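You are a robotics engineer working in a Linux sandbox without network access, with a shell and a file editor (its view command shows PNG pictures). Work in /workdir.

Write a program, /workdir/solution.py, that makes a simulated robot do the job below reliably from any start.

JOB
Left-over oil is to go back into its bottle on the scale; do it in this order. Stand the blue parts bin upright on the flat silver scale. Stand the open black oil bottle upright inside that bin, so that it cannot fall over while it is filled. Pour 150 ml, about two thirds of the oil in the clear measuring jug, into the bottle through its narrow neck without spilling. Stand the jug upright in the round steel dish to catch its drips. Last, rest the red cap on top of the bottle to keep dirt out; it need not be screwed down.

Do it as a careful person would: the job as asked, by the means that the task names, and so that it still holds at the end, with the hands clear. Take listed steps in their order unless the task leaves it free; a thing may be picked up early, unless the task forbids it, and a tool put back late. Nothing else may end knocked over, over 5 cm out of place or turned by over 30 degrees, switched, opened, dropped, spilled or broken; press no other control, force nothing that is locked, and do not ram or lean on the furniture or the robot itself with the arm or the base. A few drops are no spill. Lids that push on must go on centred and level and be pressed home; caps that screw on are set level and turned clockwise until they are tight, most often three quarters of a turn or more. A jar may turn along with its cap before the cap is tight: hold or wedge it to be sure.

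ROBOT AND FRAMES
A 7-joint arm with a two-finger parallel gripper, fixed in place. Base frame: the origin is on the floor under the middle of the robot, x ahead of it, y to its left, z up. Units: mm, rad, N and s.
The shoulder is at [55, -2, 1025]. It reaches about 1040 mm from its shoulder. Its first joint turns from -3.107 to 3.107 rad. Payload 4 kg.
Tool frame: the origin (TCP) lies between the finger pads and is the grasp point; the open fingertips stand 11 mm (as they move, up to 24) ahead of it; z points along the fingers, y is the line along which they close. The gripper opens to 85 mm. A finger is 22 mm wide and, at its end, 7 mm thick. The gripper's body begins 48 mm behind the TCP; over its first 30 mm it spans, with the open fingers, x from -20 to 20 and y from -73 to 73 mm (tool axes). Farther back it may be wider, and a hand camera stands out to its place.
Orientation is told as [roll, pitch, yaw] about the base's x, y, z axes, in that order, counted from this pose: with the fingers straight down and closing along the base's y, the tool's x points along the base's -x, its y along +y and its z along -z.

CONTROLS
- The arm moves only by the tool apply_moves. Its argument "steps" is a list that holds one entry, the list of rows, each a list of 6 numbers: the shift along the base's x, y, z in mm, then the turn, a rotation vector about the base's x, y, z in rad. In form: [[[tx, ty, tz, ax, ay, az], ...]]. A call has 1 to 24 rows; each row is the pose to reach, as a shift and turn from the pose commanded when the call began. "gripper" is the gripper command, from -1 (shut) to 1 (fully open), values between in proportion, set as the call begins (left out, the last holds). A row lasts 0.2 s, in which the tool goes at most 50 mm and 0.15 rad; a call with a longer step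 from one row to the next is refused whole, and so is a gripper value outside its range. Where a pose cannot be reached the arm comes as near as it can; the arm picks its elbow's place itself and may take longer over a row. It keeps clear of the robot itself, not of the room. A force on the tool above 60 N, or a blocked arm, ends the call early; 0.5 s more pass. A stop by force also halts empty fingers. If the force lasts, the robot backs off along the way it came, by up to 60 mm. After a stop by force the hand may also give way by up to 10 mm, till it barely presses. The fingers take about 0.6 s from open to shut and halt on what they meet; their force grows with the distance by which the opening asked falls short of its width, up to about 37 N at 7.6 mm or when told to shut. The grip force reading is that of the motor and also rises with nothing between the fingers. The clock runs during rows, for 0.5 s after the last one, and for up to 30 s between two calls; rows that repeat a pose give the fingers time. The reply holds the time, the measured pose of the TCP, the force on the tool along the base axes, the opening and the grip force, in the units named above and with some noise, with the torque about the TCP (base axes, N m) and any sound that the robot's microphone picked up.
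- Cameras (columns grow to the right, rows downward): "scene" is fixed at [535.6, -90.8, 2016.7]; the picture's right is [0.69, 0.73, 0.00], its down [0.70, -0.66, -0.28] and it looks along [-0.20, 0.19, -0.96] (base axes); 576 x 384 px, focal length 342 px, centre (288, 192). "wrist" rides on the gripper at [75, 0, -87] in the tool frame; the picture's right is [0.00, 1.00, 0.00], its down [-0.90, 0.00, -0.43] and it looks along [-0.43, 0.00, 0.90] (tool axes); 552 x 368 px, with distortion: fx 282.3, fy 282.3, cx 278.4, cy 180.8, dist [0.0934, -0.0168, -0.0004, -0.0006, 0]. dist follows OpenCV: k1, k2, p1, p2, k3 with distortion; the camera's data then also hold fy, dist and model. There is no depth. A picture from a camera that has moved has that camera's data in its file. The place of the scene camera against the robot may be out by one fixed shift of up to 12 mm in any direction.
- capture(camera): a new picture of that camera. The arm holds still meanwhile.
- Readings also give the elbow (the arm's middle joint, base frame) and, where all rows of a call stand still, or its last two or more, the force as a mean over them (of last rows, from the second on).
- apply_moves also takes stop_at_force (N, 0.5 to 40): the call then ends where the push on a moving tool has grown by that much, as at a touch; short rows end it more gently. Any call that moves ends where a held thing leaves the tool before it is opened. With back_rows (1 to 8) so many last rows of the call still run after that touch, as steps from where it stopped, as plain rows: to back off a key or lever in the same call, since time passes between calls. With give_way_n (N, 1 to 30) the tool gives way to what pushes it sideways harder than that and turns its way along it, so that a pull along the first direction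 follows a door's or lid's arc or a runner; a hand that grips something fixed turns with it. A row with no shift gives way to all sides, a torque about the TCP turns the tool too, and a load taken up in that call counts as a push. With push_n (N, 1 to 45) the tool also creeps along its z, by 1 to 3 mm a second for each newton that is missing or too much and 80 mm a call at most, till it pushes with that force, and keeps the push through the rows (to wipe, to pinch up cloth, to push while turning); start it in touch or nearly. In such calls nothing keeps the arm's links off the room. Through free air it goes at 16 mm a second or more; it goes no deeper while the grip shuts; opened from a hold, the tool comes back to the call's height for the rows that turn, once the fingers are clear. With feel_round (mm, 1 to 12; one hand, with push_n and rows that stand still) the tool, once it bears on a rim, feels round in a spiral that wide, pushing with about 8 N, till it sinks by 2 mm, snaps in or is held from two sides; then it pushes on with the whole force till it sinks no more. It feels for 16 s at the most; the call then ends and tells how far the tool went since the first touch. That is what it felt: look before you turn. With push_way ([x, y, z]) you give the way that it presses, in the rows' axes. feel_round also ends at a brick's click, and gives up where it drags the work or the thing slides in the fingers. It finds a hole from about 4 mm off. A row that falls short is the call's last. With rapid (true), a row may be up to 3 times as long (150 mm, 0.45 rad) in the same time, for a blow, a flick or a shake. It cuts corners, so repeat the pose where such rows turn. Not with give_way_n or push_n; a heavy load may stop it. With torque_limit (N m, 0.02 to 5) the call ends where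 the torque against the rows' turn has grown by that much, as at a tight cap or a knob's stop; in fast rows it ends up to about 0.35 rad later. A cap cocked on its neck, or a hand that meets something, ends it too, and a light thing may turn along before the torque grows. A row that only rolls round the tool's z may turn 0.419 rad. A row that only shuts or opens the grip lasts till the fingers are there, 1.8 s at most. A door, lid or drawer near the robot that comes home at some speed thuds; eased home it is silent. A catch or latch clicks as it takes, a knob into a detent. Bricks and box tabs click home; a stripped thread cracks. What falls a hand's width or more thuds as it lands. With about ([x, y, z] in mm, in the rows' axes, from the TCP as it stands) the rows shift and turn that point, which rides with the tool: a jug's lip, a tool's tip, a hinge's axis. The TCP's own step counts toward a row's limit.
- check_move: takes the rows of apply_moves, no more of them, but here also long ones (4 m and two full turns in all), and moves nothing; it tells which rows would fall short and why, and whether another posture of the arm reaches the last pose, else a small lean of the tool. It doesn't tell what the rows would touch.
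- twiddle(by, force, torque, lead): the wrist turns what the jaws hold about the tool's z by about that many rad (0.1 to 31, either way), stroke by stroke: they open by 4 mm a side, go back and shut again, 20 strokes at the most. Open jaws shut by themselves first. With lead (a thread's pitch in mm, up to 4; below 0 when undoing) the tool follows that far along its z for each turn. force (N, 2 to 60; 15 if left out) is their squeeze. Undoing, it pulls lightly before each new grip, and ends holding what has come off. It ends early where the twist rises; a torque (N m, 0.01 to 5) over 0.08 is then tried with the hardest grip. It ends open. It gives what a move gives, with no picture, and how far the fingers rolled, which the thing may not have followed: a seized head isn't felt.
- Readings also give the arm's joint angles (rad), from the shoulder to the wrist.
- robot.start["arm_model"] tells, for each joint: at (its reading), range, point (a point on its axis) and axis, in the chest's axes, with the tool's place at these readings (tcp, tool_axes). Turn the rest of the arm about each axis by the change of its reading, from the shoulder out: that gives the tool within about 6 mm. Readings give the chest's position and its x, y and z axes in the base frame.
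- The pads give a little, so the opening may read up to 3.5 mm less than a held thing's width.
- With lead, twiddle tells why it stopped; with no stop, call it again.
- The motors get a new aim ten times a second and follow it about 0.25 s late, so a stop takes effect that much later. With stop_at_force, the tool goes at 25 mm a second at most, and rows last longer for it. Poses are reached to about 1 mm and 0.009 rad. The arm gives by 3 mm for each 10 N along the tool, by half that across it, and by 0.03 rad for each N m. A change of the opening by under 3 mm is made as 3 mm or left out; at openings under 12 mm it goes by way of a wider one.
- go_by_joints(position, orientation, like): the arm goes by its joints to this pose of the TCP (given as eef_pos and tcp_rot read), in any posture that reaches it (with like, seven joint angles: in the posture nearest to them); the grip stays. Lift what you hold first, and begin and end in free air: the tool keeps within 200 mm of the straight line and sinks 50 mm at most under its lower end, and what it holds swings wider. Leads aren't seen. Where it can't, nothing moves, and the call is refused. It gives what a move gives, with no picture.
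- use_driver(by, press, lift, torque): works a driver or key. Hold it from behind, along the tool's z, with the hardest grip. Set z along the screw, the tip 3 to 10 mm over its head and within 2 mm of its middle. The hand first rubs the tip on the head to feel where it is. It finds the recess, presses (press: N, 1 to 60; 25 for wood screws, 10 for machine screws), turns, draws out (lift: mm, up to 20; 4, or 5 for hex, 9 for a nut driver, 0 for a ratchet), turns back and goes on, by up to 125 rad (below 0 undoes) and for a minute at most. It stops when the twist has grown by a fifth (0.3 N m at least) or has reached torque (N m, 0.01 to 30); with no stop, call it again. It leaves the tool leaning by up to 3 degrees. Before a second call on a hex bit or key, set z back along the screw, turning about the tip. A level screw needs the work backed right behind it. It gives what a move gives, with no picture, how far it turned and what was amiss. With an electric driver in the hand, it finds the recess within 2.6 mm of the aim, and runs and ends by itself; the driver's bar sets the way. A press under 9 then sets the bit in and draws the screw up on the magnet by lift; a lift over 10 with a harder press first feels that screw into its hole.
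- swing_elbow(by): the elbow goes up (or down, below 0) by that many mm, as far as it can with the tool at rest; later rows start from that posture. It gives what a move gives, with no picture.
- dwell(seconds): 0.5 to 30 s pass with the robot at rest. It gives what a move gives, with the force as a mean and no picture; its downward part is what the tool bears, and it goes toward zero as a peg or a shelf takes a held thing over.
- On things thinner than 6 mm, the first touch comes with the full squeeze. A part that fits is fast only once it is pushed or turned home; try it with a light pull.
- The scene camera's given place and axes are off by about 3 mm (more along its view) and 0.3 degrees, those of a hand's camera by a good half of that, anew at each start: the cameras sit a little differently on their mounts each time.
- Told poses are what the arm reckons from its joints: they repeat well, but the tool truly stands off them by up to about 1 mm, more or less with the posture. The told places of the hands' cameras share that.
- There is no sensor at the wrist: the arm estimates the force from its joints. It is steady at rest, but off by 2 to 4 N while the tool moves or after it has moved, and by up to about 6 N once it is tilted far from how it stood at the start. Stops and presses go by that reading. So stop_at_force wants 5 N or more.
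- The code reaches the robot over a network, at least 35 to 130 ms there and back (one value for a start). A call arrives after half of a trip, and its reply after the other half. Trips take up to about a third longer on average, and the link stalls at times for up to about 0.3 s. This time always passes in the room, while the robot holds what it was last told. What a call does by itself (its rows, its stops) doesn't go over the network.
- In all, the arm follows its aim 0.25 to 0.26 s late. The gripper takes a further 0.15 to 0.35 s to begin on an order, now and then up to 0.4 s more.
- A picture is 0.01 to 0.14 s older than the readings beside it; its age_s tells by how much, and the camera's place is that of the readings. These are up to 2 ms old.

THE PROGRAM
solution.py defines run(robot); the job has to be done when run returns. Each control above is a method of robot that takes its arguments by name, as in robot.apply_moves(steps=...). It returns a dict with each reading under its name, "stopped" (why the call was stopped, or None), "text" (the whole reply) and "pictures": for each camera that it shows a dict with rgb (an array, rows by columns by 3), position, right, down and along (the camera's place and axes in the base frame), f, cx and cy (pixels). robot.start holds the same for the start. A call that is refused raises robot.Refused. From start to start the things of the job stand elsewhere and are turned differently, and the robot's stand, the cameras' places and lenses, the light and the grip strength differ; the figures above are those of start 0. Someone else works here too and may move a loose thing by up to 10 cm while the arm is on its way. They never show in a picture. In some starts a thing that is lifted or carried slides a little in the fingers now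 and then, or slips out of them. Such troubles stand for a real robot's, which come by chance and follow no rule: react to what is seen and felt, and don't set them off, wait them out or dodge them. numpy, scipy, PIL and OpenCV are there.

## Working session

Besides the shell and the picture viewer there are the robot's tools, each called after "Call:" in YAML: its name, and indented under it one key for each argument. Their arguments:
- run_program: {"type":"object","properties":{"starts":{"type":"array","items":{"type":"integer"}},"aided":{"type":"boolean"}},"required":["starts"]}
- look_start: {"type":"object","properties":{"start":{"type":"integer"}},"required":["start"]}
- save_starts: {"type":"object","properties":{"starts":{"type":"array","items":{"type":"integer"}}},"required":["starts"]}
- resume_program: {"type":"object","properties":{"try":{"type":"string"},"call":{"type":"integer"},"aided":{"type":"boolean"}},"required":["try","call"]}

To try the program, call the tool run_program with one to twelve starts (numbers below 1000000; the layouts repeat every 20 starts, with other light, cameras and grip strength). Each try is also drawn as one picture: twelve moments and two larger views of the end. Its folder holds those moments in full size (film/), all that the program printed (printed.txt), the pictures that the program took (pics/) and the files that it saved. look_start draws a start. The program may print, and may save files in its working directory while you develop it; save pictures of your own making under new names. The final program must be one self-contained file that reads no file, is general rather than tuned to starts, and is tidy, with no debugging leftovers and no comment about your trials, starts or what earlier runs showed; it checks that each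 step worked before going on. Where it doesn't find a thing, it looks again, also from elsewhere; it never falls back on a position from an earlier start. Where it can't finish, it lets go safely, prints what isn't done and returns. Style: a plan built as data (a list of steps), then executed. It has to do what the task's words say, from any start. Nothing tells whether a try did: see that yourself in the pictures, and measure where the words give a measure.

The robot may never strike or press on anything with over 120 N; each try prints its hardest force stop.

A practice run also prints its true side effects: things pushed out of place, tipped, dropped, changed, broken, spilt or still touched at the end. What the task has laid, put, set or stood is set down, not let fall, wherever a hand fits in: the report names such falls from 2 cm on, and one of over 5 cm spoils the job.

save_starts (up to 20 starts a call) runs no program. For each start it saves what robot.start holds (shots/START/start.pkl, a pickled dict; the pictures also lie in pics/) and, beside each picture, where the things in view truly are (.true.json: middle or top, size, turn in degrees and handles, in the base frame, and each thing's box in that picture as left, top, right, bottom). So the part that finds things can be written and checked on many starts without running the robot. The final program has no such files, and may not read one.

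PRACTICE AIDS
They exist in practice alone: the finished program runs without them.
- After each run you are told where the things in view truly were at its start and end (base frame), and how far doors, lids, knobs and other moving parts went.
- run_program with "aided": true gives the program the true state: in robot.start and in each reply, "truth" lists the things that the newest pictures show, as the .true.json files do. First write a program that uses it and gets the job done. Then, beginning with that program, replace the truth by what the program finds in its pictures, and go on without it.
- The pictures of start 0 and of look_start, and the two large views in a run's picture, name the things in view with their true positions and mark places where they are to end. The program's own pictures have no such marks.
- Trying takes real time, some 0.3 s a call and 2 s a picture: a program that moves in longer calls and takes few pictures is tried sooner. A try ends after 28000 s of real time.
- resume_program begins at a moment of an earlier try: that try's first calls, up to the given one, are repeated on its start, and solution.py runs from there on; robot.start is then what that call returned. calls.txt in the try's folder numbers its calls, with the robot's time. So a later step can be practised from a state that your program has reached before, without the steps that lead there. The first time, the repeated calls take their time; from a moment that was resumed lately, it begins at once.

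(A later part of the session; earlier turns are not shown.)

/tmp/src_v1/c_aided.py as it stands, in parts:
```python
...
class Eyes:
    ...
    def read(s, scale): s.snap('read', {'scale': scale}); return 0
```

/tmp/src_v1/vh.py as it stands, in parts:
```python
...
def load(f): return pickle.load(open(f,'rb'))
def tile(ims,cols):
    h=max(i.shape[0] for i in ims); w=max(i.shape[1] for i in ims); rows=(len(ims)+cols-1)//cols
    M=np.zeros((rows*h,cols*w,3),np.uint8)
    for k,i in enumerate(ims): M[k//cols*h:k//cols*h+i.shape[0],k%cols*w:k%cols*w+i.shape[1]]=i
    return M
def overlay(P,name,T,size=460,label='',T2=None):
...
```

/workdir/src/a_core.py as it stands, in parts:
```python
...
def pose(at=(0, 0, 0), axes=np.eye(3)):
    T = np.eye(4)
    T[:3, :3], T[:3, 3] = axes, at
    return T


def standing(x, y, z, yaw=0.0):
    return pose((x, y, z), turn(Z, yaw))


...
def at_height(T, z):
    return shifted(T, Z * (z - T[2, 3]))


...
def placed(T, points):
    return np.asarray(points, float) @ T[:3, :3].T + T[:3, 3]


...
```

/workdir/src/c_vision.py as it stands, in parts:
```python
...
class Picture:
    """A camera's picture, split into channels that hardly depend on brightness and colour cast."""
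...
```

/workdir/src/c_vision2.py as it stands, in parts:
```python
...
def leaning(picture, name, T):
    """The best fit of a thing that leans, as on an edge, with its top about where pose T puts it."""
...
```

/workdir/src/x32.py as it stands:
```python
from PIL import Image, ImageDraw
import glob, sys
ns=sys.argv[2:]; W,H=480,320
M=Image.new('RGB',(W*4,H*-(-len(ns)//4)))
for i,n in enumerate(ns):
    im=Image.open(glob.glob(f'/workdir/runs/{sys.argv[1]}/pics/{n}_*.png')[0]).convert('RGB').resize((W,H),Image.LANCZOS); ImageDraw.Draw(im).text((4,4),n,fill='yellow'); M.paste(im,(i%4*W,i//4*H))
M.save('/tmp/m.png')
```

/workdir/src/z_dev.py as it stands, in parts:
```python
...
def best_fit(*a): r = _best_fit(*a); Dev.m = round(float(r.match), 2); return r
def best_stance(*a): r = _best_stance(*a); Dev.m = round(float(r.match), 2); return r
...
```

View /workdir/runs/052_start613219/film.png

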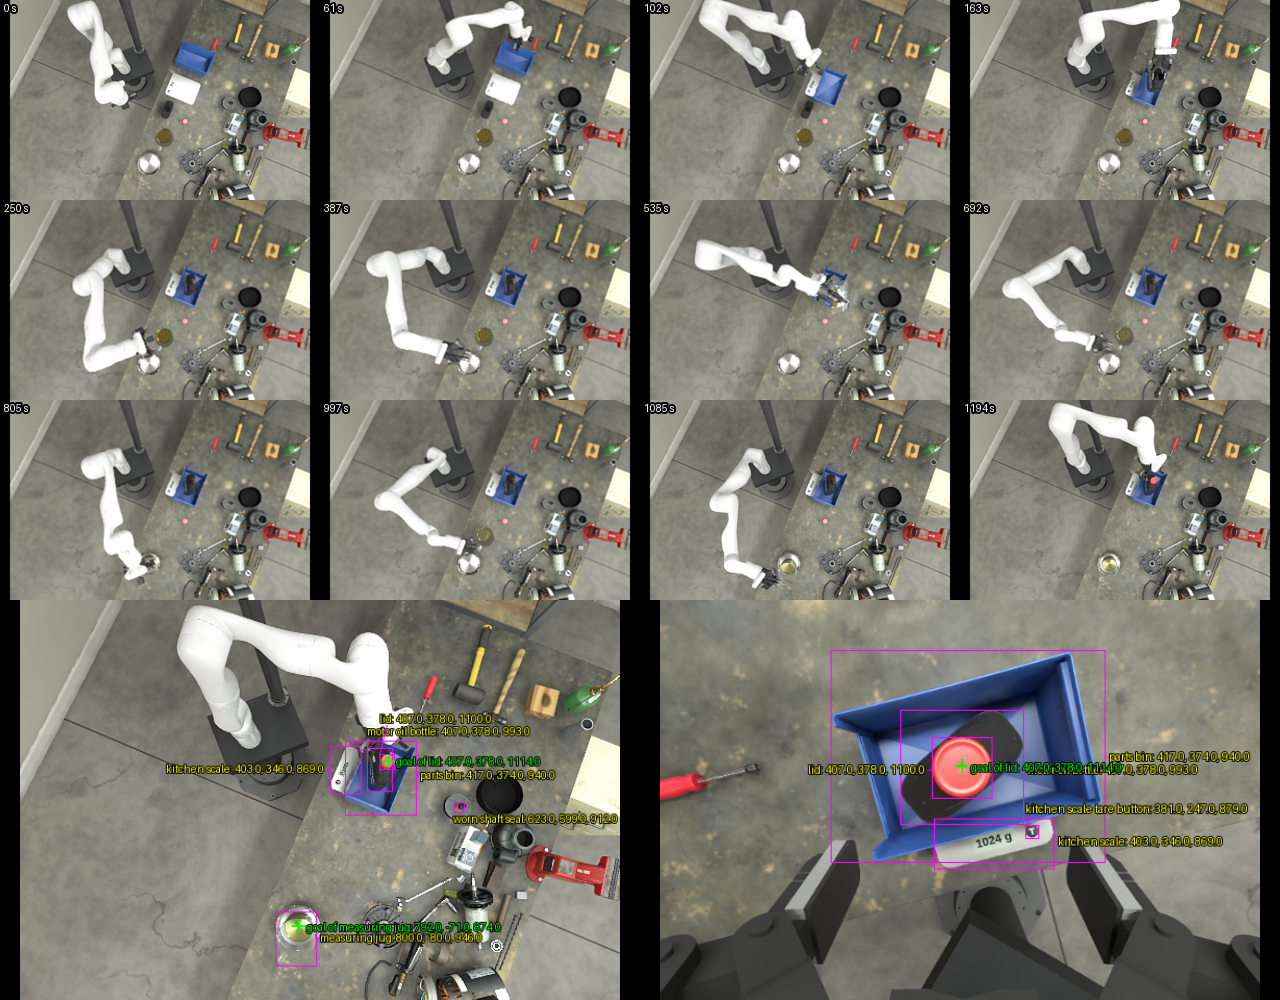

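```bash
cd /workdir/src && python x32.py 052_start613219 376 394 398 403 408 415 419 424 427 488 496 526; cat c_vision2.py
```

```text
# ---------------------------------------------------------------- fitting shapes to pictures

class Fit(NamedTuple):
    match: float
    pose: np.ndarray


def match_of(fit):
    return fit.match


def grid(spread, step, first=X, second=Y):
    """Shifts that fill a disc."""
    line = np.arange(-(spread // step), spread // step + 1) * step
    a, b = np.meshgrid(line, line)
    inside = np.hypot(a, b) <= spread
    return np.outer(a[inside], first) + np.outer(b[inside], second)


def likeness(picture, name, T, shifts, blur):
    """A rough measure of how well a thing's contours suit the picture, for each shift of pose T."""
    total = np.zeros(len(shifts))
    for stroke in strokes_of(name, T, picture):
        pixels = picture.project(placed(T, stroke.points) + shifts[:, None])
        plain = np.tanh(picture.contrast(stroke.cue, pixels, picture.normals(T, stroke)[1], blur))
        seen = picture.sample(picture.open, pixels)
        total += stroke.weight * (seen * plain + (1 - seen) * 0.15).mean(1)
    return total


def match(picture, name, T):
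    """From 0 to 1, how much of a thing's contours shows exactly where pose T puts it."""
    shown = open_share = weight = 0.0
    for stroke in strokes_of(name, T, picture):
        pixels, normals = picture.normals(T, stroke)
        seen = picture.sample(picture.open, pixels)
        sharp = picture.sharpness(stroke.cue, pixels, normals, picture.grain(placed(T, stroke.points[0])))
        shown += stroke.weight * (seen * sharp).mean()
        open_share += stroke.weight * seen.mean()
        weight += stroke.weight
    return shown / max((open_share + weight / 2) / 1.5, 0.6 * weight)


def refine(picture, name, T, freedoms):
    """Draws a thing's contours onto the edges near them. `freedoms` are small moves of the pose, of about 1 mm."""
    for reach in (4, 4, 3, 2, 2):
        rows, misses = [], []
        for stroke in strokes_of(name, T, picture):
            pixels, normals = picture.normals(T, stroke)
            blur = picture.grain(placed(T, stroke.points[0]))
            across = np.arange(-reach, reach + 0.1, 0.25)
            probes = pixels + max(1, blur) * across[:, None, None] * normals
            seen = picture.sample(picture.open, probes).min(0) > 0.9
            plain = picture.contrast(stroke.cue, probes, normals, blur) * seen
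            peak = (plain * np.exp(-0.5 * (across / reach) ** 2)[:, None]).argmax(0)
            near = np.maximum(plain - 0.6 * plain[peak, np.arange(len(peak))], 0)
            near = near * (abs(across[:, None] - across[peak]) < 1.6)
            miss = across @ near / (near.sum(0) + 1e-9)
            weight = np.tanh(np.maximum(plain.max(0), 0)) * (1 if stroke.exact else 0.2) / (1 + (2 * miss / reach) ** 2)
            weight = np.sqrt(weight * stroke.weight / len(peak))
            rows.append(weight[:, None] * np.stack([((picture.project(placed(free(T, 1), stroke.points)) - pixels)
                                                     * normals).sum(1) for free in freedoms], 1))
            misses.append(weight * miss * max(1, blur))
        J = np.vstack(rows)
        amounts = np.linalg.solve(J.T @ J + 1e-3 * np.eye(len(freedoms)), J.T @ np.concatenate(misses))
        for free, amount in zip(freedoms, amounts):
            T = free(T, amount)
    return T


def sliding(way):
    return lambda T, amount: shifted(T, amount * way)


def turning(axis):
    return lambda T, amount: turned_about(T[:3, 3], turn(axis, amount / 70)) @ T


def settle(picture, name, T):
    """The fit of a standing thing at about pose T. Its distance is left free, as the camera's place is not exact."""
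    sight = top_of(name, T) - picture.eye
    freedoms = [sliding(X), sliding(Y), sliding(unit(sight) / 2)] + [turning(Z)] * bool(LOOKS[name].period)
    fitted = refine(picture, name, T, freedoms)
    sunk = sight * (fitted[2, 3] - T[2, 3]) / sight[2]
    off_level = np.linalg.norm(sunk) / (6 + LOOKS[name].slack * np.linalg.norm(sight))
    return Fit(match(picture, name, fitted) / (1 + off_level ** 4), shifted(fitted, -sunk))


def leaning(picture, name, T):
    """The best fit of a thing that leans, as on an edge, with its top about where pose T puts it."""
    top = top_of(name, T)
    blur, shifts = picture.grain(top, LOOKS[name].detail), grid(40, 2)
    poses = [turned_about(top, turn(turn(Z, way) @ X, angle)) @ shifted(T, 50 * angle * Z)
             for way in all_round(12) for angle in (0.1, 0.2, 0.3)]
    scores = np.array([likeness(picture, name, S, shifts, blur) for S in poses])
    freedoms = [free(axis) for free in (sliding, turning) for axis in (X, Y, Z)]
    starts = [shifted(poses[i], shifts[scores[i].argmax()]) for i in np.argsort(-scores.max(1))[:3]]
    fits = [refine(picture, name, refine(picture, name, S, freedoms), freedoms) for S in starts]
    return max((Fit(match(picture, name, S), S) for S in fits), key=match_of)


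def locate(picture, name, start, spread):
    """The best fit of a standing thing, turned any way, within a distance of `start`."""
    looks = LOOKS[name]
    top = top_of(name, start)
    blur = picture.grain(top, looks.detail)
    shifts = grid(spread, 1.5 * max(blur, 1) / picture.zoom(top))
    poses = [start @ standing(0, 0, 0, yaw) for yaw in np.arange(0, looks.period + 0.01, 0.08)]
    scores = np.array([likeness(picture, name, T, shifts, blur) for T in poses])
    best = scores.max(1)
    peaks = sorted(np.flatnonzero(best == ndimage.maximum_filter(best, 5, mode="wrap")), key=lambda i: -best[i])
    fits = [settle(picture, name, shifted(poses[i], shifts[scores[i].argmax()])) for i in peaks[:3]]
    return max(fits, key=match_of)


def spots(picture, name, centre, spread, count):
    """Places on the level of `centre` where a patch of a thing's colour and size shows, the plainest first."""
    looks = LOOKS[name]
    line = np.arange(-spread - 2 * looks.radius, spread + 2 * looks.radius, looks.radius / 5)
    places = centre + line[:, None, None] * X + line[:, None] * Y
    pixels = picture.project(places + looks.height * Z)
    seen, channel = picture.sample(picture.open, pixels), picture.channel(looks.patch.channel, 1.0)
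    values = np.tanh((picture.sample(channel, pixels) - np.median(channel[picture.open > 0])) / looks.patch.size) * seen
    patch = ndimage.gaussian_filter(values, 2.5) - 0.8 * ndimage.gaussian_filter(values, 7)
    peaks = (patch == ndimage.maximum_filter(patch, 7)) & (patch > 0.05)
    peaks &= np.linalg.norm(places - centre, axis=-1) < spread
    return places[peaks][np.argsort(-patch[peaks])[:count]]


def finger_blocks(tool, opening):
    """Convex pieces that cover the gripper as the wrist camera sees it."""
    half = opening / 2
    tip = 25 - 13 * (opening / 85) ** 2
    pieces = [block((-22, 22), (-66, 66), (-75, -47))]
    for side in (-1, 1):
        pieces += [block((-12, 12), (side * (half - 1), side * (half + 9)), (tip - 40, tip + 1)),
                   block((-14, 14), (side * (half + 4), side * (half + 18)), (tip - 62, tip - 28)),
                   np.vstack([block((-20, 20), (side * (half + 6), side * (half + 27)), tip - 47),
                              block((-20, 20), (side * 12, side * 66), -68)])]
    return [placed(tool, piece) for piece in pieces]


def arm_blocks(model, joints):
    """Convex pieces that cover the arm as the scene camera sees it."""
    at, _, points, _ = model.forward(joints[None])
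    places = [points[0, 0] - 100 * Z, points[0, 1], points[0, 3], points[0, 5], at[0]]
    ball = np.vstack([ring(62, 0), ring(40, 50), ring(40, -50)])
    mast = np.vstack([ring(50, 0), ring(50, 1750)]) + np.append(MAST, 0)
    return [np.vstack([a + ball, b + ball]) for a, b in zip(places, places[1:])] + [mast]


def sightings(picture, name, centre, spread, count):
    """The likeliest places for a thing within `spread` of `centre`, the best first."""
    found = [locate(picture, name, pose(place), max(8 + 0.4 * LOOKS[name].radius, 15 / picture.zoom(place)))
             for place in spots(picture, name, centre, spread, count)]
    return sorted(found, key=match_of, reverse=True)


def best_fit(picture, name, near):
    """The best place for a standing thing at or round about the pose `near`."""
    return max([locate(picture, name, near, 22), *sightings(picture, name, near[:3, 3], 220, 3)], key=match_of)


def as_it_lies(picture, name, upright, axis=0 * Z):
    """A fit, mended for a cap that has fallen: on its side, likeliest along `axis`, or upside down and hollow."""
    if name != "cap":
        return upright
    if upright.match < 0.8:
        fits = [locate(picture, name, upright.pose @ standing(0, 0, 0, yaw) @ ON_SIDE, 14) for yaw in all_round(48)]
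        lying = max(fits, key=lambda fit: fit.match + 0.1 * np.sign(fit.pose[:3, 2] @ axis))
        if lying.match > upright.match + 0.1:
            return lying
    rim, inside = (np.median(picture.sample(picture.channels["warm light"], picture.project(line)))
                   for line in placed(upright.pose, [ring(18.5, 22), ring(15, 22)]))
    return Fit(upright.match, upright.pose @ UPSIDE_DOWN) if inside < rim - 0.03 else upright


def glimpse(picture, name, centre, spread):
    """The likeliest pose of a thing that may have fallen, within `spread` of `centre`; as a list of one or none."""
    fits = [as_it_lies(picture, name, fit) for fit in sightings(picture, name, centre, spread, 7)[:3]]
    return [fit.pose for fit in sorted(fits, key=match_of) if fit.match > 0.9 * LOOKS[name].sure][-1:]


def best_stance(picture, name, near, levels):
    """The best fit of a thing that stands on one of the levels (likeliest the first), or else leans or lies."""
    axis = near[:3, 2] * fallen(near)
    fits = (as_it_lies(picture, name, best_fit(picture, name, at_height(righted(near), z)), axis) for z in levels)
    best = next(fits)
    if best.match > LOOKS[name].sure + 0.2:
        return best
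    best = max([best] + [fit for fit in fits if fit.match > 1.15 * best.match], key=match_of)
    if not LOOKS[name].period:
        return best
    tipped = max((leaning(picture, name, T) for T in (righted(near), best.pose)), key=match_of)
    return tipped if tipped.pose[2, 2] < UPRIGHT and tipped.match > best.match + 0.08 else best
```

View /tmp/m.png

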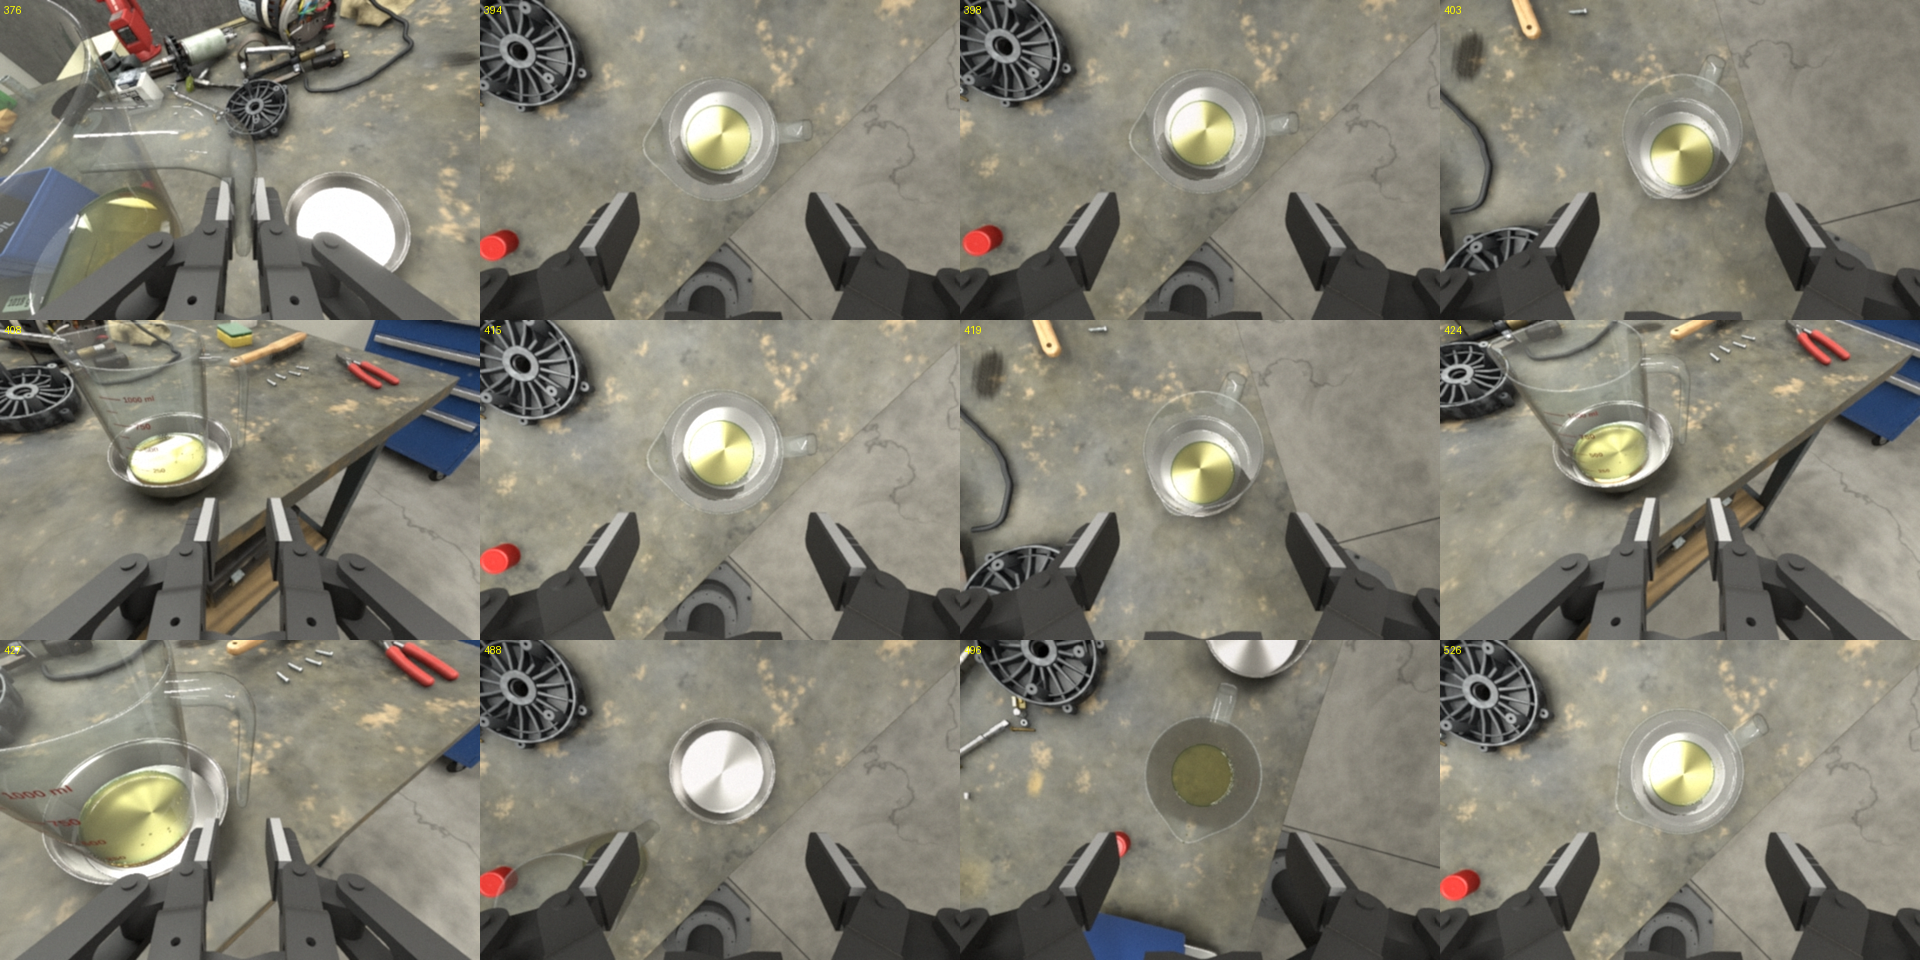

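```bash
cd /workdir/src && cat c_vision.py; cat vh.py; cat ../runs/052_start613219/pics/394_wrist.json
```

```text
# ---------------------------------------------------------------- pictures

class Picture:
    """A camera's picture, split into channels that hardly depend on brightness and colour cast."""

    def __init__(self, data, hiding=()):
        self.eye = np.array(data["position"], float)
        self.axes = np.array([data["right"], data["down"], data["along"]], float)
        self.focal = np.array([data["f"], data.get("fy", data["f"])])
        self.centre = np.array([data["cx"], data["cy"]]) - 0.5
        self.lens = data.get("dist", (0, 0, 0, 0, 0))
        self.rgb = np.asarray(data["rgb"], np.float32)
        red, green, blue = np.moveaxis(np.log(cv2.GaussianBlur(self.rgb, (0, 0), 0.6) + 15), 2, 0)
        self.channels = {"light": (red + green + blue) / 3, "warm light": red, "cold light": blue, "blue": blue - red,
                         "red": red - green, "yellow": green - blue, "green": green - (red + blue) / 2}
        self.open = np.ones(red.shape, np.float32)
        self.open[:2] = self.open[-2:] = self.open[:, :2] = self.open[:, -2:] = 0
        for corners in hiding:
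            cv2.fillConvexPoly(self.open, cv2.convexHull(np.round(self.project(corners)).astype(np.int32)), 0)
        self.blurred = {}

    def project(self, points):
        local = (points - self.eye) @ self.axes.T
        x, y = np.moveaxis(local[..., :2] / np.maximum(local[..., 2:], 5), -1, 0)
        k1, k2, p1, p2, k3 = self.lens
        r2 = np.minimum(x * x + y * y, 2.5)
        gain = 1 + r2 * (k1 + r2 * (k2 + r2 * k3))
        bent = [x * gain + 2 * p1 * x * y + p2 * (r2 + 2 * x * x), y * gain + p1 * (r2 + 2 * y * y) + 2 * p2 * x * y]
        return np.stack(bent, -1) * self.focal + self.centre

    def zoom(self, point):
        """Pixels to the mm at a point."""
        return self.focal[0] / max((point - self.eye) @ self.axes[2], 40)

    def grain(self, point, size=0.8):
        """The blur, in pixels, that suits details of a size in mm at a point."""
        return max(0.75, round(4 * size * self.zoom(point)) / 4)

    @staticmethod
    def sample(image, pixels):
        flat = pixels.astype(np.float32).reshape(-1, pixels.shape[-2], 2)
        return cv2.remap(image, flat, None, cv2.INTER_LINEAR).reshape(pixels.shape[:-1] + image.shape[2:])

    def channel(self, name, blur):
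        if (name, blur) not in self.blurred:
            self.blurred[name, blur] = cv2.GaussianBlur(self.channels[name], (0, 0), blur)
        return self.blurred[name, blur]

    def normals(self, T, stroke):
        """Where a stroke of a thing at pose T lies in the picture, and the way outwards from it."""
        pixels = self.project(placed(T, stroke.points))
        along = unit(self.project(placed(T, stroke.points + stroke.tangents)) - pixels + 1e-9)
        return pixels, np.stack([-along[:, 1], along[:, 0]], 1)

    def contrast(self, cue, pixels, normals, blur):
        """How clearly the picture shows a cue at these places; about 1 or more where it is plain."""
        image, reach = self.channel(cue.channel, blur), (blur + 0.8) * normals
        inside, outside = self.sample(image, pixels - reach), self.sample(image, pixels + reach)
        if cue.kind == "line":
            return (self.sample(image, pixels) - (inside + outside) / 2 - 0.3 * np.abs(inside - outside)) / cue.size
        return np.abs(inside - outside) / cue.size if cue.kind == "edge" else (inside - outside) / cue.size

    def sharpness(self, cue, pixels, normals, blur):
        """From 0 to 1, how far a cue is plain, peaks at these very places, and runs along the contour."""
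        here, before, beyond = (np.maximum(self.contrast(cue, pixels + step * (blur + 2) * normals, normals, blur), 0)
                                for step in (0, -1, 1))
        askew = np.abs(self.contrast(cue, pixels, normals[:, ::-1] * (1, -1), blur))
        return np.tanh(1.5 * here) * np.clip(1.5 - (np.maximum(before, beyond) + 1.8 * askew) / (here + 1e-6), 0, 1)


# ---------------------------------------------------------------- how the things look

@dataclass(frozen=True)
class Cue:
    """A "step" of this size from outside to inside, an "edge" either way, or a thin "line"."""
    channel: str
    size: float
    kind: str = "step"


@dataclass
class Stroke:
    """Points along a contour in a thing's frame; seen from the camera, its inside lies to the left."""
    cue: Cue
    points: np.ndarray
    tangents: np.ndarray
    weight: float = 1.0
    exact: bool = True


def closed(line):
    return np.vstack([line, line[:1]])


def loop(cue, corners, count, steps=None, **more):
    points = spaced(closed(corners), 3 * count, steps)
    return Stroke(cue, points[1::3], unit(points[2::3] - points[::3]), **more)


def ring(radius, z, x=0.0):
    return rounded(radius, radius, radius, z, 48, x)


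def block(*ranges):
    return np.stack(np.meshgrid(*ranges), -1).reshape(-1, len(ranges)).astype(float)


def silhouette(cue, parts, eye, count, **more):
    """The outline of a union of convex parts, as seen from `eye`."""
    along = unit(np.vstack(parts).mean(0) - eye)
    right = unit(np.cross(along, (0.3, 0.9, 0.1)))
    axes = np.array([right, np.cross(along, right), along])

    def flat(points):
        local = (points - eye) @ axes.T
        return 1000 * local[:, :2] / np.maximum(local[:, 2:], 5)

    rims = [part[cv2.convexHull(flat(part).astype(np.float32), clockwise=True, returnPoints=False)[:, 0]]
            for part in parts]
    steps = [steps_along(closed(flat(rim))) for rim in rims]
    points, tangents = [], []
    for i, rim in enumerate(rims):
        outline = loop(cue, rim, math.ceil(count * sum(steps[i]) / max(map(sum, steps))), steps[i])
        free = np.ones(len(outline.points), bool)
        for other in rims[:i] + rims[i + 1:]:
            corners = flat(other)
            sides, to = unit(np.roll(corners, -1, 0) - corners), flat(outline.points)[:, None] - corners
            free &= (sides[:, 0] * to[..., 1] - sides[:, 1] * to[..., 0]).max(1) > -0.5
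        points.append(outline.points[free])
        tangents.append(outline.tangents[free])
    return Stroke(cue, np.vstack(points), np.vstack(tangents), **more)


BIN_WALLS = [np.vstack([block((64 * side, 75 * side), (-113.5, 113.5), 0),
                        block((64 * side, 74.5 * side), (-117, 117), 124.5)]) for side in (-1, 1)]
BIN_WALLS += [np.vstack([block((-75, 75), 113.5, 0), block((-74.5, 74.5), (112, 117), 124.5)]),
              np.vstack([block((-75, 75), (-113.5, 113.5), 0), block((-74, 74), (-117, 114), 67)])]
BOTTLE_BODY = np.vstack([rounded(*section, 48) for section in
                         [(51, 24, 16, 0), (54, 26, 18, 8), (55.5, 28.5, 19, 141), (55.5, 25.5, 19, 157),
                          (38, 22.5, 18, 175), (22, 19, 18, 190)]])
BOTTLE_NECK = np.vstack([ring(17, 188), ring(17, 210)])
CAP_SHELL = np.vstack([ring(20.3, 0), ring(20.3, 19), ring(18.3, 22)])
JUG_HANDLE = [np.vstack([block(58, (-10, 10), (127, 139)), block(89, (-10, 10), (125, 134)),
                         block(98, (-10, 10), 122.5)]),
              np.vstack([block((90.5, 99), (-10, 10), 122.5), block((88, 95.5), (-6, 6), 36)])]


def jug_rim():
    angle = all_round(120)
    radius = 59.3 + 11.2 * np.exp(-((angle - math.pi) / 0.3) ** 2)
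    return np.stack([radius * np.cos(angle), radius * np.sin(angle), np.full(120, 145.0)], 1)


def bin_strokes(eye):
    return [silhouette(Cue("blue", 0.35), BIN_WALLS, eye, 70)]


def scale_strokes(eye):
    display, button = rounded(30, 12, 0.1, 18, 40, 1) + (0, -86, 0), ring(9, 21, 56) + (0, -86, 0)
    return [loop(Cue("light", 0.3), rounded(84, 108.6, 14, 18, 120), 70),
            loop(Cue("green", 0.05), display, 14, weight=0.2, exact=False),
            loop(Cue("light", -0.4), button, 8, weight=0.2)]


def bottle_strokes(eye):
    return [silhouette(Cue("cold light", -0.3), [BOTTLE_BODY, BOTTLE_NECK], eye, 60),
            loop(Cue("cold light", -0.2), ring(16.5, 210), 36, weight=0.6)]


def jug_strokes(eye):
    oil = np.vstack([ring(47, 3), ring(48.3, 31)])
    return [loop(Cue("light", 0.03, "line"), jug_rim(), 120),
            silhouette(Cue("light", 0.08, "edge"), JUG_HANDLE, eye, 30, weight=0.3, exact=False),
            silhouette(Cue("yellow", 0.2), [oil], eye, 40, weight=0.7, exact=False)]


def dish_strokes(eye):
    return [loop(Cue("light", 0.25), ring(75.5, 41), 60),
            loop(Cue("light", 0.15, "edge"), ring(63, 14), 40, weight=0.4)]


def cap_strokes(eye):
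    return [silhouette(Cue("red", 0.3), [CAP_SHELL], eye, 48)]


@dataclass(frozen=True)
class Looks:
    strokes: Callable     # the contours for an eye at a given place in the thing's frame
    patch: Cue            # the patch of colour by which it is spotted, with its radius and height
    radius: float
    height: float
    detail: float         # the size of what a first, coarse search has to make out
    period: float         # the turn after which it looks the same; 0 for a round thing
    sure: float           # the match from which a fit is believed
    slack: float = 0.025  # the share by which its distance may seem to be off


LOOKS = {
    "bin": Looks(bin_strokes, Cue("blue", 0.35), 100, 100, 4, 2 * math.pi, 0.42),
    "scale": Looks(scale_strokes, Cue("light", 0.4), 95, 18, 4, 2 * math.pi, 0.55),
    "bottle": Looks(bottle_strokes, Cue("warm light", -0.8), 42, 130, 2, math.pi, 0.38),
    "jug": Looks(jug_strokes, Cue("yellow", 0.4), 48, 25, 1.2, 2 * math.pi, 0.22),
    "dish": Looks(dish_strokes, Cue("light", 0.4), 70, 20, 2, 0, 0.3),
    "cap": Looks(cap_strokes, Cue("red", 0.3), 21, 15, 2, 0, 0.45, slack=0.07),
}


def strokes_of(name, T, picture):
    return [s for s in LOOKS[name].strokes(placed(inverse(T), picture.eye)) if len(s.points)]
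# vision harness
import sys, glob, pickle, json, time
exec(''.join(open('/workdir/src/'+f).read() for f in ('a_core.py','b_things.py','c_aided.py')))
exec(open('/workdir/src/c_vision.py').read())
try: exec(open('/workdir/src/c_vision2.py').read())
except FileNotFoundError: pass
exec(open('/workdir/src/c_ocr.py').read())
log=lambda *a:None
def load(f): return pickle.load(open(f,'rb'))
def tile(ims,cols):
    h=max(i.shape[0] for i in ims); w=max(i.shape[1] for i in ims); rows=(len(ims)+cols-1)//cols
    M=np.zeros((rows*h,cols*w,3),np.uint8)
    for k,i in enumerate(ims): M[k//cols*h:k//cols*h+i.shape[0],k%cols*w:k%cols*w+i.shape[1]]=i
    return M
def overlay(P,name,T,size=460,label='',T2=None):
    S=strokes_of(name,T,P); px=np.vstack([P.normals(T,s)[0] for s in S]); px=np.clip(px,0,np.array(P.rgb.shape[1::-1]))
    c=(px.min(0)+px.max(0))/2; k=size/((px.max(0)-px.min(0)).max()*1.12+12)
    M=np.array([[k,0,size/2-k*c[0]],[0,k,size/2-k*c[1]]])
    im=np.clip(cv2.warpAffine((P.rgb*(0.6+0.4*P.open[...,None]))[:,:,::-1],M,(size,size),flags=cv2.INTER_CUBIC),0,255).astype(np.uint8).copy()
    for TT,col in((T,(0,255,0)),(T2,(255,0,255))):
      if TT is not None:
        for s in strokes_of(name,TT,P):
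            p,n=P.normals(TT,s); p=p*k+M[:,2]
            for a,b in zip(p,n):
                if abs(a).max()<5000: cv2.circle(im,tuple(np.round(a*8).astype(int).tolist()),8,col,-1,cv2.LINE_AA,3)
    cv2.putText(im,label,(3,12),0,0.42,(0,255,255),1); return im
level_distance=lambda A,B: np.linalg.norm(A[:2,3]-B[:2,3])
{"position": [791.1, -69.8, 1250.0], "right": [-0.0051, -1.0, 0.0009], "down": [-0.9953, 0.0052, 0.0963], "along": [-0.0963, -0.0004, -0.9953], "f": 282.3, "cx": 278.4, "cy": 180.8, "fy": 282.3, "dist": [0.0934, -0.0168, -0.0004, -0.0006, 0], "model": "radial", "age_s": 0.04}
```

```bash
cd /workdir/src && cat > x38.py <<'E'
exec(open('vh.py').read())
from PIL import Image
np.set_printoptions(suppress=True,linewidth=200)
def pic(run,n):
    d=json.load(open(f'../runs/{run}/pics/{n}_wrist.json')); d['rgb']=np.array(Image.open(f'../runs/{run}/pics/{n}_wrist.png').convert('RGB')); return Picture(d)
ims=[]
for n,yaw in ((394,-1.57),(398,-1.57),(403,-1.57),(415,-1.57),(419,-1.57),(526,-.9)):
    P=pic('052_start613219',n); near=standing(792,-71,874,yaw)
    fits=[best_fit(P,'jug',at_height(near,z)) for z in (874,860)]
    t=max((leaning(P,'jug',T) for T in (near,fits[0].pose)),key=match_of)
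    b=best_stance(P,'jug',near,[874,860])
    for l,f in (('874',fits[0]),('860',fits[1]),('lean',t),('best',b)): print(n,l,round(float(f.match),3),f.pose[:3,3].round(1),round(math.degrees(math.acos(min(1,f.pose[2,2]))),1), placed(f.pose,[0,0,145]).round(1))
    ims.append(overlay(P,'jug',fits[0].pose,label=str(n),T2=b.pose))
cv2.imwrite('/tmp/m.png',tile(ims,3))
E
OMP_NUM_THREADS=1 python x38.py
```

```text
394 874 0.166 [784.6 -64.2 874. ] 0.0 [ 784.6  -64.2 1019. ]
394 860 0.331 [783.8 -62.7 860. ] 0.0 [ 783.8  -62.7 1005. ]
394 lean 0.18 [780.4 -62.3 876.9] 6.7 [ 796.5  -57.  1020.9]
394 best 0.331 [783.8 -62.7 860. ] 0.0 [ 783.8  -62.7 1005. ]
398 874 0.268 [784.9 -64.2 874. ] 0.0 [ 784.9  -64.2 1019. ]
398 860 0.359 [784.6 -64.3 860. ] 0.0 [ 784.6  -64.3 1005. ]
398 lean 0.196 [779.7 -62.8 873.5] 7.0 [ 796.3  -56.4 1017.4]
398 best 0.359 [784.6 -64.3 860. ] 0.0 [ 784.6  -64.3 1005. ]
403 874 0.345 [784.  -63.6 874. ] 0.0 [ 784.   -63.6 1019. ]
403 860 0.38 [786.3 -67.2 860. ] 0.0 [ 786.3  -67.2 1005. ]
403 lean 0.434 [784.  -63.1 867. ] 1.2 [ 785.4  -65.8 1011.9]
403 best 0.345 [784.  -63.6 874. ] 0.0 [ 784.   -63.6 1019. ]
415 874 0.166 [786.2 -63.5 874. ] 0.0 [ 786.2  -63.5 1019. ]
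415 860 0.286 [784.4 -61.4 860. ] 0.0 [ 784.4  -61.4 1005. ]
415 lean 0.273 [782.8 -60.4 870.9] 2.3 [ 784.2  -66.1 1015.7]
415 best 0.286 [784.4 -61.4 860. ] 0.0 [ 784.4  -61.4 1005. ]
419 874 0.311 [783.3 -62.8 874. ] 0.0 [ 783.3  -62.8 1019. ]
419 860 0.372 [786.  -67.1 860. ] 0.0 [ 786.   -67.1 1005. ]
419 lean 0.358 [782.8 -64.3 867.8] 0.8 [ 784.8  -64.8 1012.7]
419 best 0.372 [786.  -67.1 860. ] 0.0 [ 786.   -67.1 1005. ]
526 874 0.269 [792.6 -66.8 874. ] 0.0 [ 792.6  -66.8 1019. ]
526 860 0.328 [792.8 -66.7 860. ] 0.0 [ 792.8  -66.7 1005. ]
526 lean 0.274 [791.8 -67.3 863. ] 3.9 [ 798.7  -60.3 1007.7]
526 best 0.328 [792.8 -66.7 860. ] 0.0 [ 792.8  -66.7 1005. ]
```

View /tmp/m.png

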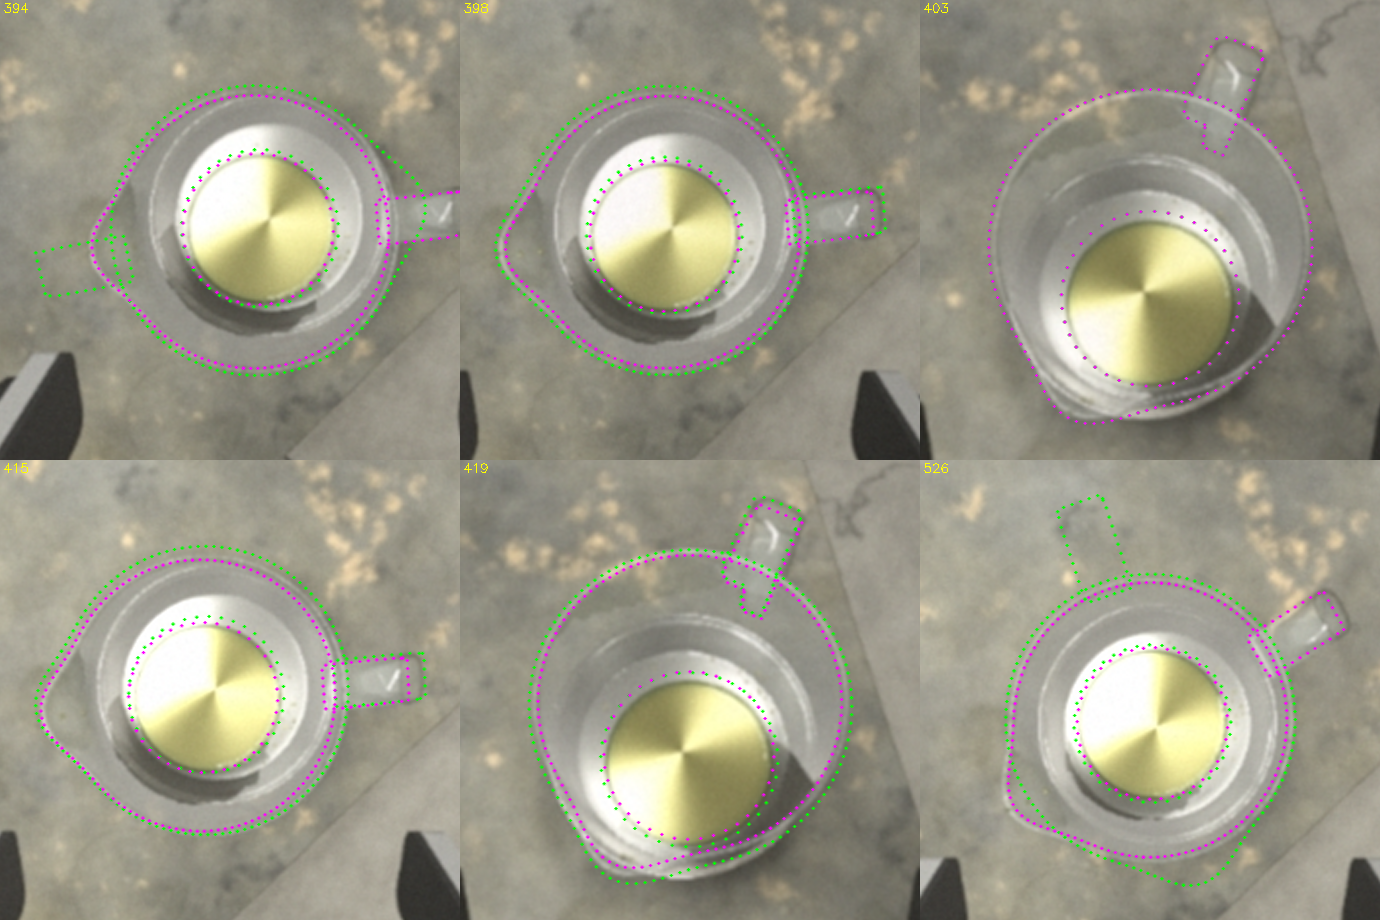

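```bash
cd /workdir/src && cat z_resume.py fake.py fk.sh; for r in 053 054 055 056; do echo == $r; cat ../runs/${r}_start33955/printed.txt | cut -c1-220 | head -30; ls ../runs/${r}_start33955; done; ls ../shots | tr '\n' ' '
```

```text
# ======== resume at the cap step (development only)
def _survey(s, _=None):
    _label('survey'); s.arm.grip(85); s.arm.move(at_height(s.arm.pose, max(s.arm.pose[2, 3], FREE_AIR))); s.arm.capture('scene')
    d = pickle.load(open('@PKL@', 'rb')); s.things = dict(d['scene']); s.homes = dict(s.things); s.poured = 137
PLAN[:5] = [PLAN[0]._replace(do=_survey)]
# kinematic stand-in for the robot, to try the planner offline
import contextlib, io, sys, pickle, json, time, math, numpy as np, os
os.chdir('/tmp')
exec(''.join(open('/workdir/src/'+f).read() for f in ('a_core.py','b_things.py','c_vision.py','c_vision2.py','c_hand.py','c_ocr.py','d_job.py')))
exec(open('/workdir/src/z_dev.py').read().split('class Dev')[0])
class Fake:
    class Refused(Exception): pass
    def __init__(s,n,move=None):
        s.start=pickle.load(open(f'/workdir/shots/{n}/start.pkl','rb')); s.T=true_poses(json.load(open(f'/workdir/shots/{n}/pics/000_scene.true.json'))['things'])
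        if move: move(s.T)
        s.K=Kinematics(s.start); s.q=np.array([s.start['joint angles']]); s.w=85; s.t=0; s.worst=0; s.room=1e3; s.swing=0
    def cur(s): at,R,_,_=s.K.forward(s.q); return pose(at[0],R[0])
    def rep(s,stopped=None):
        T=s.cur(); return {'eef_pos':T[:3,3].tolist(),'tcp_rot':Rotation.from_matrix(T[:3,:3]@TOOL_DOWN).as_euler('xyz').tolist(),'joint angles':s.q[0].tolist(),'width':s.w,'stopped':stopped}
    def apply_moves(s,steps,gripper=None,stop_at_force=None):
        A=s.cur(); s.t+=.5+.2*len(steps[0]); prev=np.zeros(6); assert len(steps[0])<=24
        if gripper is not None: s.w=(gripper+1)*42.5
        for r in steps[0]:
            r=np.array(r); assert np.linalg.norm((r-prev)[:3])<=50 and np.linalg.norm(Rotation.from_matrix(turn(r[3:],1)@turn(prev[3:],1).T).as_rotvec())<=.15,(r,prev); prev=r
            s.q,c=s.K.track(s.q,pose(A[:3,3]+r[:3],turn(r[3:],1)@A[:3,:3])[None],4); s.worst=max(s.worst,c[0])
            if stop_at_force==6 and s.cur()[2,3]<s.floor: return s.rep('touch')
        return s.rep()
    def go_by_joints(s,position,orientation,like):
        q=s.q+np.linspace(0,1,30)[:,None]*(np.array(like)-s.q); at,R,pts,_=s.K.forward(q); b=hand_balls(s.w)
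        P=np.einsum('pij,bj->pbi',R,b[:,:3])+at[:,None]; s.room=min(s.room,(gap(P,{k:v for k,v in J[0].things.items()})-b[:,3]).min()); s.swing+=np.abs(q[-1]-q[0]).max(); dip=min(at[0,2],at[-1,2])-at[:,2].min(); off=np.linalg.norm(np.cross(at-at[0],unit(at[-1]-at[0]+1e-6)),axis=1).max()
        if dip>50: L.append((f'JUMP dip{dip:.0f} off{off:.0f} dq{np.abs(q[-1]-q[0]).max():.1f}',5,0))
        s.q=np.array([like]); s.t+=7; return s.rep()
    def dwell(s,seconds): s.t+=seconds; return s.rep()
J=[None]; L=[]; LipWatch.seen=lambda *a:pose()
Job.holding=lambda s:True
Job.wrist_picture=Job.scene_picture=lambda s:None
def _sv(s,_): J[0]=s; s.things.update(s.arm.robot.T); s.homes=dict(s.things)
Job.survey=_sv; Job.check_place=lambda s,n:None; Job.keep_track=lambda s:[]
PLAN[0]=PLAN[0]._replace(do=_sv)
best_stance=lambda p,n,near,l: Fit(1,near)
grams_shown=lambda p,S: 342 if not J[0].weights else 881+(0 if not (J[0].unweighed and J[0].unweighed[0]) else round(195-np.interp(J[0].unweighed[0],TILTS,OIL_HELD)))
_td=Arm.touch_down
def td(s,depth): s.robot.floor=s.pose[2,3]-depth+11; return _td(s,depth)
Arm.touch_down=td
_ch=Job.cheapest
def ch(s,options,what,any_posture=False,least=40):
    b,p=_ch(s,options,what,any_posture,least)
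    if 0: T=b.route[-1]; e=placed(inverse(s.things['scale']),placed(T,CAMERA_AT))-DISPLAY; L.append((f'EYE{e.round()} up{(T@inverse(s.grip))[2,:3].round(1)}',9,0))
    L.append((what,round(b.cost,1),round(s.arm.model.rate([b.route],s.arm.joints,any_posture)[0][0],1))); return b,p
Job.cheapest=ch
if __name__=='__main__':
  for n in map(int,sys.argv[1:]):
    L.clear(); f=Fake(n); t=time.time(); 
    with contextlib.redirect_stdout(io.StringIO()) as o: run(f)
    if 'All steps' not in o.getvalue() or 'Could' in o.getvalue(): print(o.getvalue())
    print(n,'sim',round(f.t),'cpu',round(time.time()-t),'worst',round(f.worst,1),'room',round(f.room),'swing',round(f.swing),' '.join(f"{a[0].replace('the ','').replace('look at ','L.')}:{a[1]}+{a[2]}" for a in L if a[1]+a[2]>4),flush=True)
#!/bin/sh
cd /workdir/src; export OMP_NUM_THREADS=1; (python3 fake.py 0 1 2 3 4 5 6 7 8 9 > /tmp/f0.txt 2>&1 & python3 fake.py 10 11 12 13 14 15 16 17 18 19 > /tmp/f1.txt 2>&1; wait); cat /tmp/f0.txt /tmp/f1.txt | python3 -c "
import sys,re
for l in sys.stdin:
    print(l.split(' sim')[0], *re.findall(r'worst \S+',l), *re.findall(r'(?:take|carry) $1:\S+',l),end='; ') if ' sim ' in l else print(l[:200],end='')"
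== 053
clock: 345.9
eef_pos: [539.2, 225.3, 1230.8]
tcp_rot: [1.262, 0.473, -1.113]
contact_force: [-1.0, 1.1, -5.4]
ft_torque: [0.32, -0.65, 0.01]
width: 10.0
gripper_force: 29.7
joint angles: [-2.901, 0.112, -3.049, 2.103, -1.812, 0.445, 3.056]
elbow: [11.0, 7.0, 1443.1]
out of reach, approached as far as the arm can: row 1 (row 1: joint 3, 7 at its end (1 is at the shoulder); short by 5.0 mm and 0.052 rad)
joints allow a turn about the tool's z of: [6.109, 0.0]
chest position: [-0.0, -0.1, 1024.9]
chest axes: [[1.0, 0.0, 0.0], [0.0, 1.0, 0.0], [0.0, 0.0, 1.0]]
low [-3.05 -2.2  -3.05  0.03 -3.05 -2.04 -3.05] high [3.05 2.2  3.05 2.53 3.05 2.04 3.05]
every row is in reach
would fall short: row 3, 4 (row 3: joint 3, 7 at its end (1 is at the shoulder); short by 2.0 mm and 0.14 rad; another posture of the arm reaches the last pose)
calls.txt
film
film.png
printed.txt
solution.py
st.pkl
== 054
{'stopped': None, 'every row is in reach': '', 'pictures': {}}
{'stopped': None, 'would fall short': 'row 3, 4 (row 3: joint 3, 7 at its end (1 is at the shoulder); short by 2.0 mm and 0.14 rad; another posture of the arm reaches the last pose)', 'pictures': {}}
-0.5008935536568078
[-2.71 -0.35 -2.31  1.49 -1.32  1.43  1.62]
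return 0.0849236108862579 [387.32] would fall short: row 4, 5 (row 4: joint 1, 6 at its end (1 is at the shoulder); short by 18.0 mm and 0.017 rad; another posture of the arm reaches the last pose)
pour 315 0.3 [5.66] every row is in reach
calls.txt
film
film.png
printed.txt
solution.py
== 055
calls.txt
film
film.png
log.txt
p01_x_s.pkl
p02_track_s.pkl
p03_find_scale.pkl
p04_find_scale.pkl
p05_find_bin.pkl
p06_find_bin.pkl
p07_near_bin.pkl
p08_track_s.pkl
p09_track_s.pkl
p10_find_bin.pkl
p11_read.pkl
p12_track_s.pkl
p13_find_bin.pkl
p14_find_bin.pkl
p15_find_bottle.pkl
p16_find_bottle.pkl
p17_near_bottle.pkl
p18_track_s.pkl
p19_track_s.pkl
p20_find_bottle.pkl
p21_read.pkl
p22_track_s.pkl
p23_find_bottle.pkl
p24_find_bottle.pkl
p25_find_dish.pkl
p26_find_dish.pkl
p27_find_jug.pkl
p28_find_jug.pkl
p29_near_jug.pkl
p30_near_jug.pkl
p31_read.pkl
pics
printed.txt
solution.py
== 056
[-0.93 -0.06 -0.95  1.82 -1.13  1.02  1.46]
pour 0 0.5 [0.19] (11, 'every row is in reach') (16, 'every row is in reach')
pour 15 0.8 [7.05] (11, 'every row is in reach') (18, 'every row is in reach')
pour 330 0.0 [0.33] (10, 'every row is in reach') (16, 'every row is in reach')
pour 345 0.3 [0.21] (10, 'every row is in reach') (16, 'every row is in reach')
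9 [-0.78  0.33 -0.94  1.59 -0.78  0.79  1.48] [-0.76  0.32 -0.91  1.6  -0.8   0.8   1.5 ]
18 [-0.83  0.29 -1.    1.69 -0.85  0.67  1.68] [-0.82  0.28 -0.97  1.69 -0.87  0.68  1.69]
27 [-0.93  0.24 -1.11  1.78 -0.96  0.55  1.9 ] [-0.9   0.23 -1.06  1.78 -0.98  0.56  1.91]
36 [-1.04  0.2  -1.24  1.87 -1.11  0.45  2.16] [-1.02  0.19 -1.2   1.88 -1.16  0.46  2.2 ]
45 [-1.25  0.23 -1.55  1.98 -1.4   0.25  2.57] [-1.21  0.13 -1.4   1.98 -1.47  0.4   2.59]
54 [-1.56  0.13 -1.81  2.06 -1.83  0.32  3.06] [-1.25 -0.15 -1.24  2.06 -1.78  0.67  2.86]
calls.txt
film
film.png
printed.txt
solution.py
0 1 10 11 12 13 14 147302 15 16 17 18 19 2 3 4 5 6 63866 7 8 9 
```

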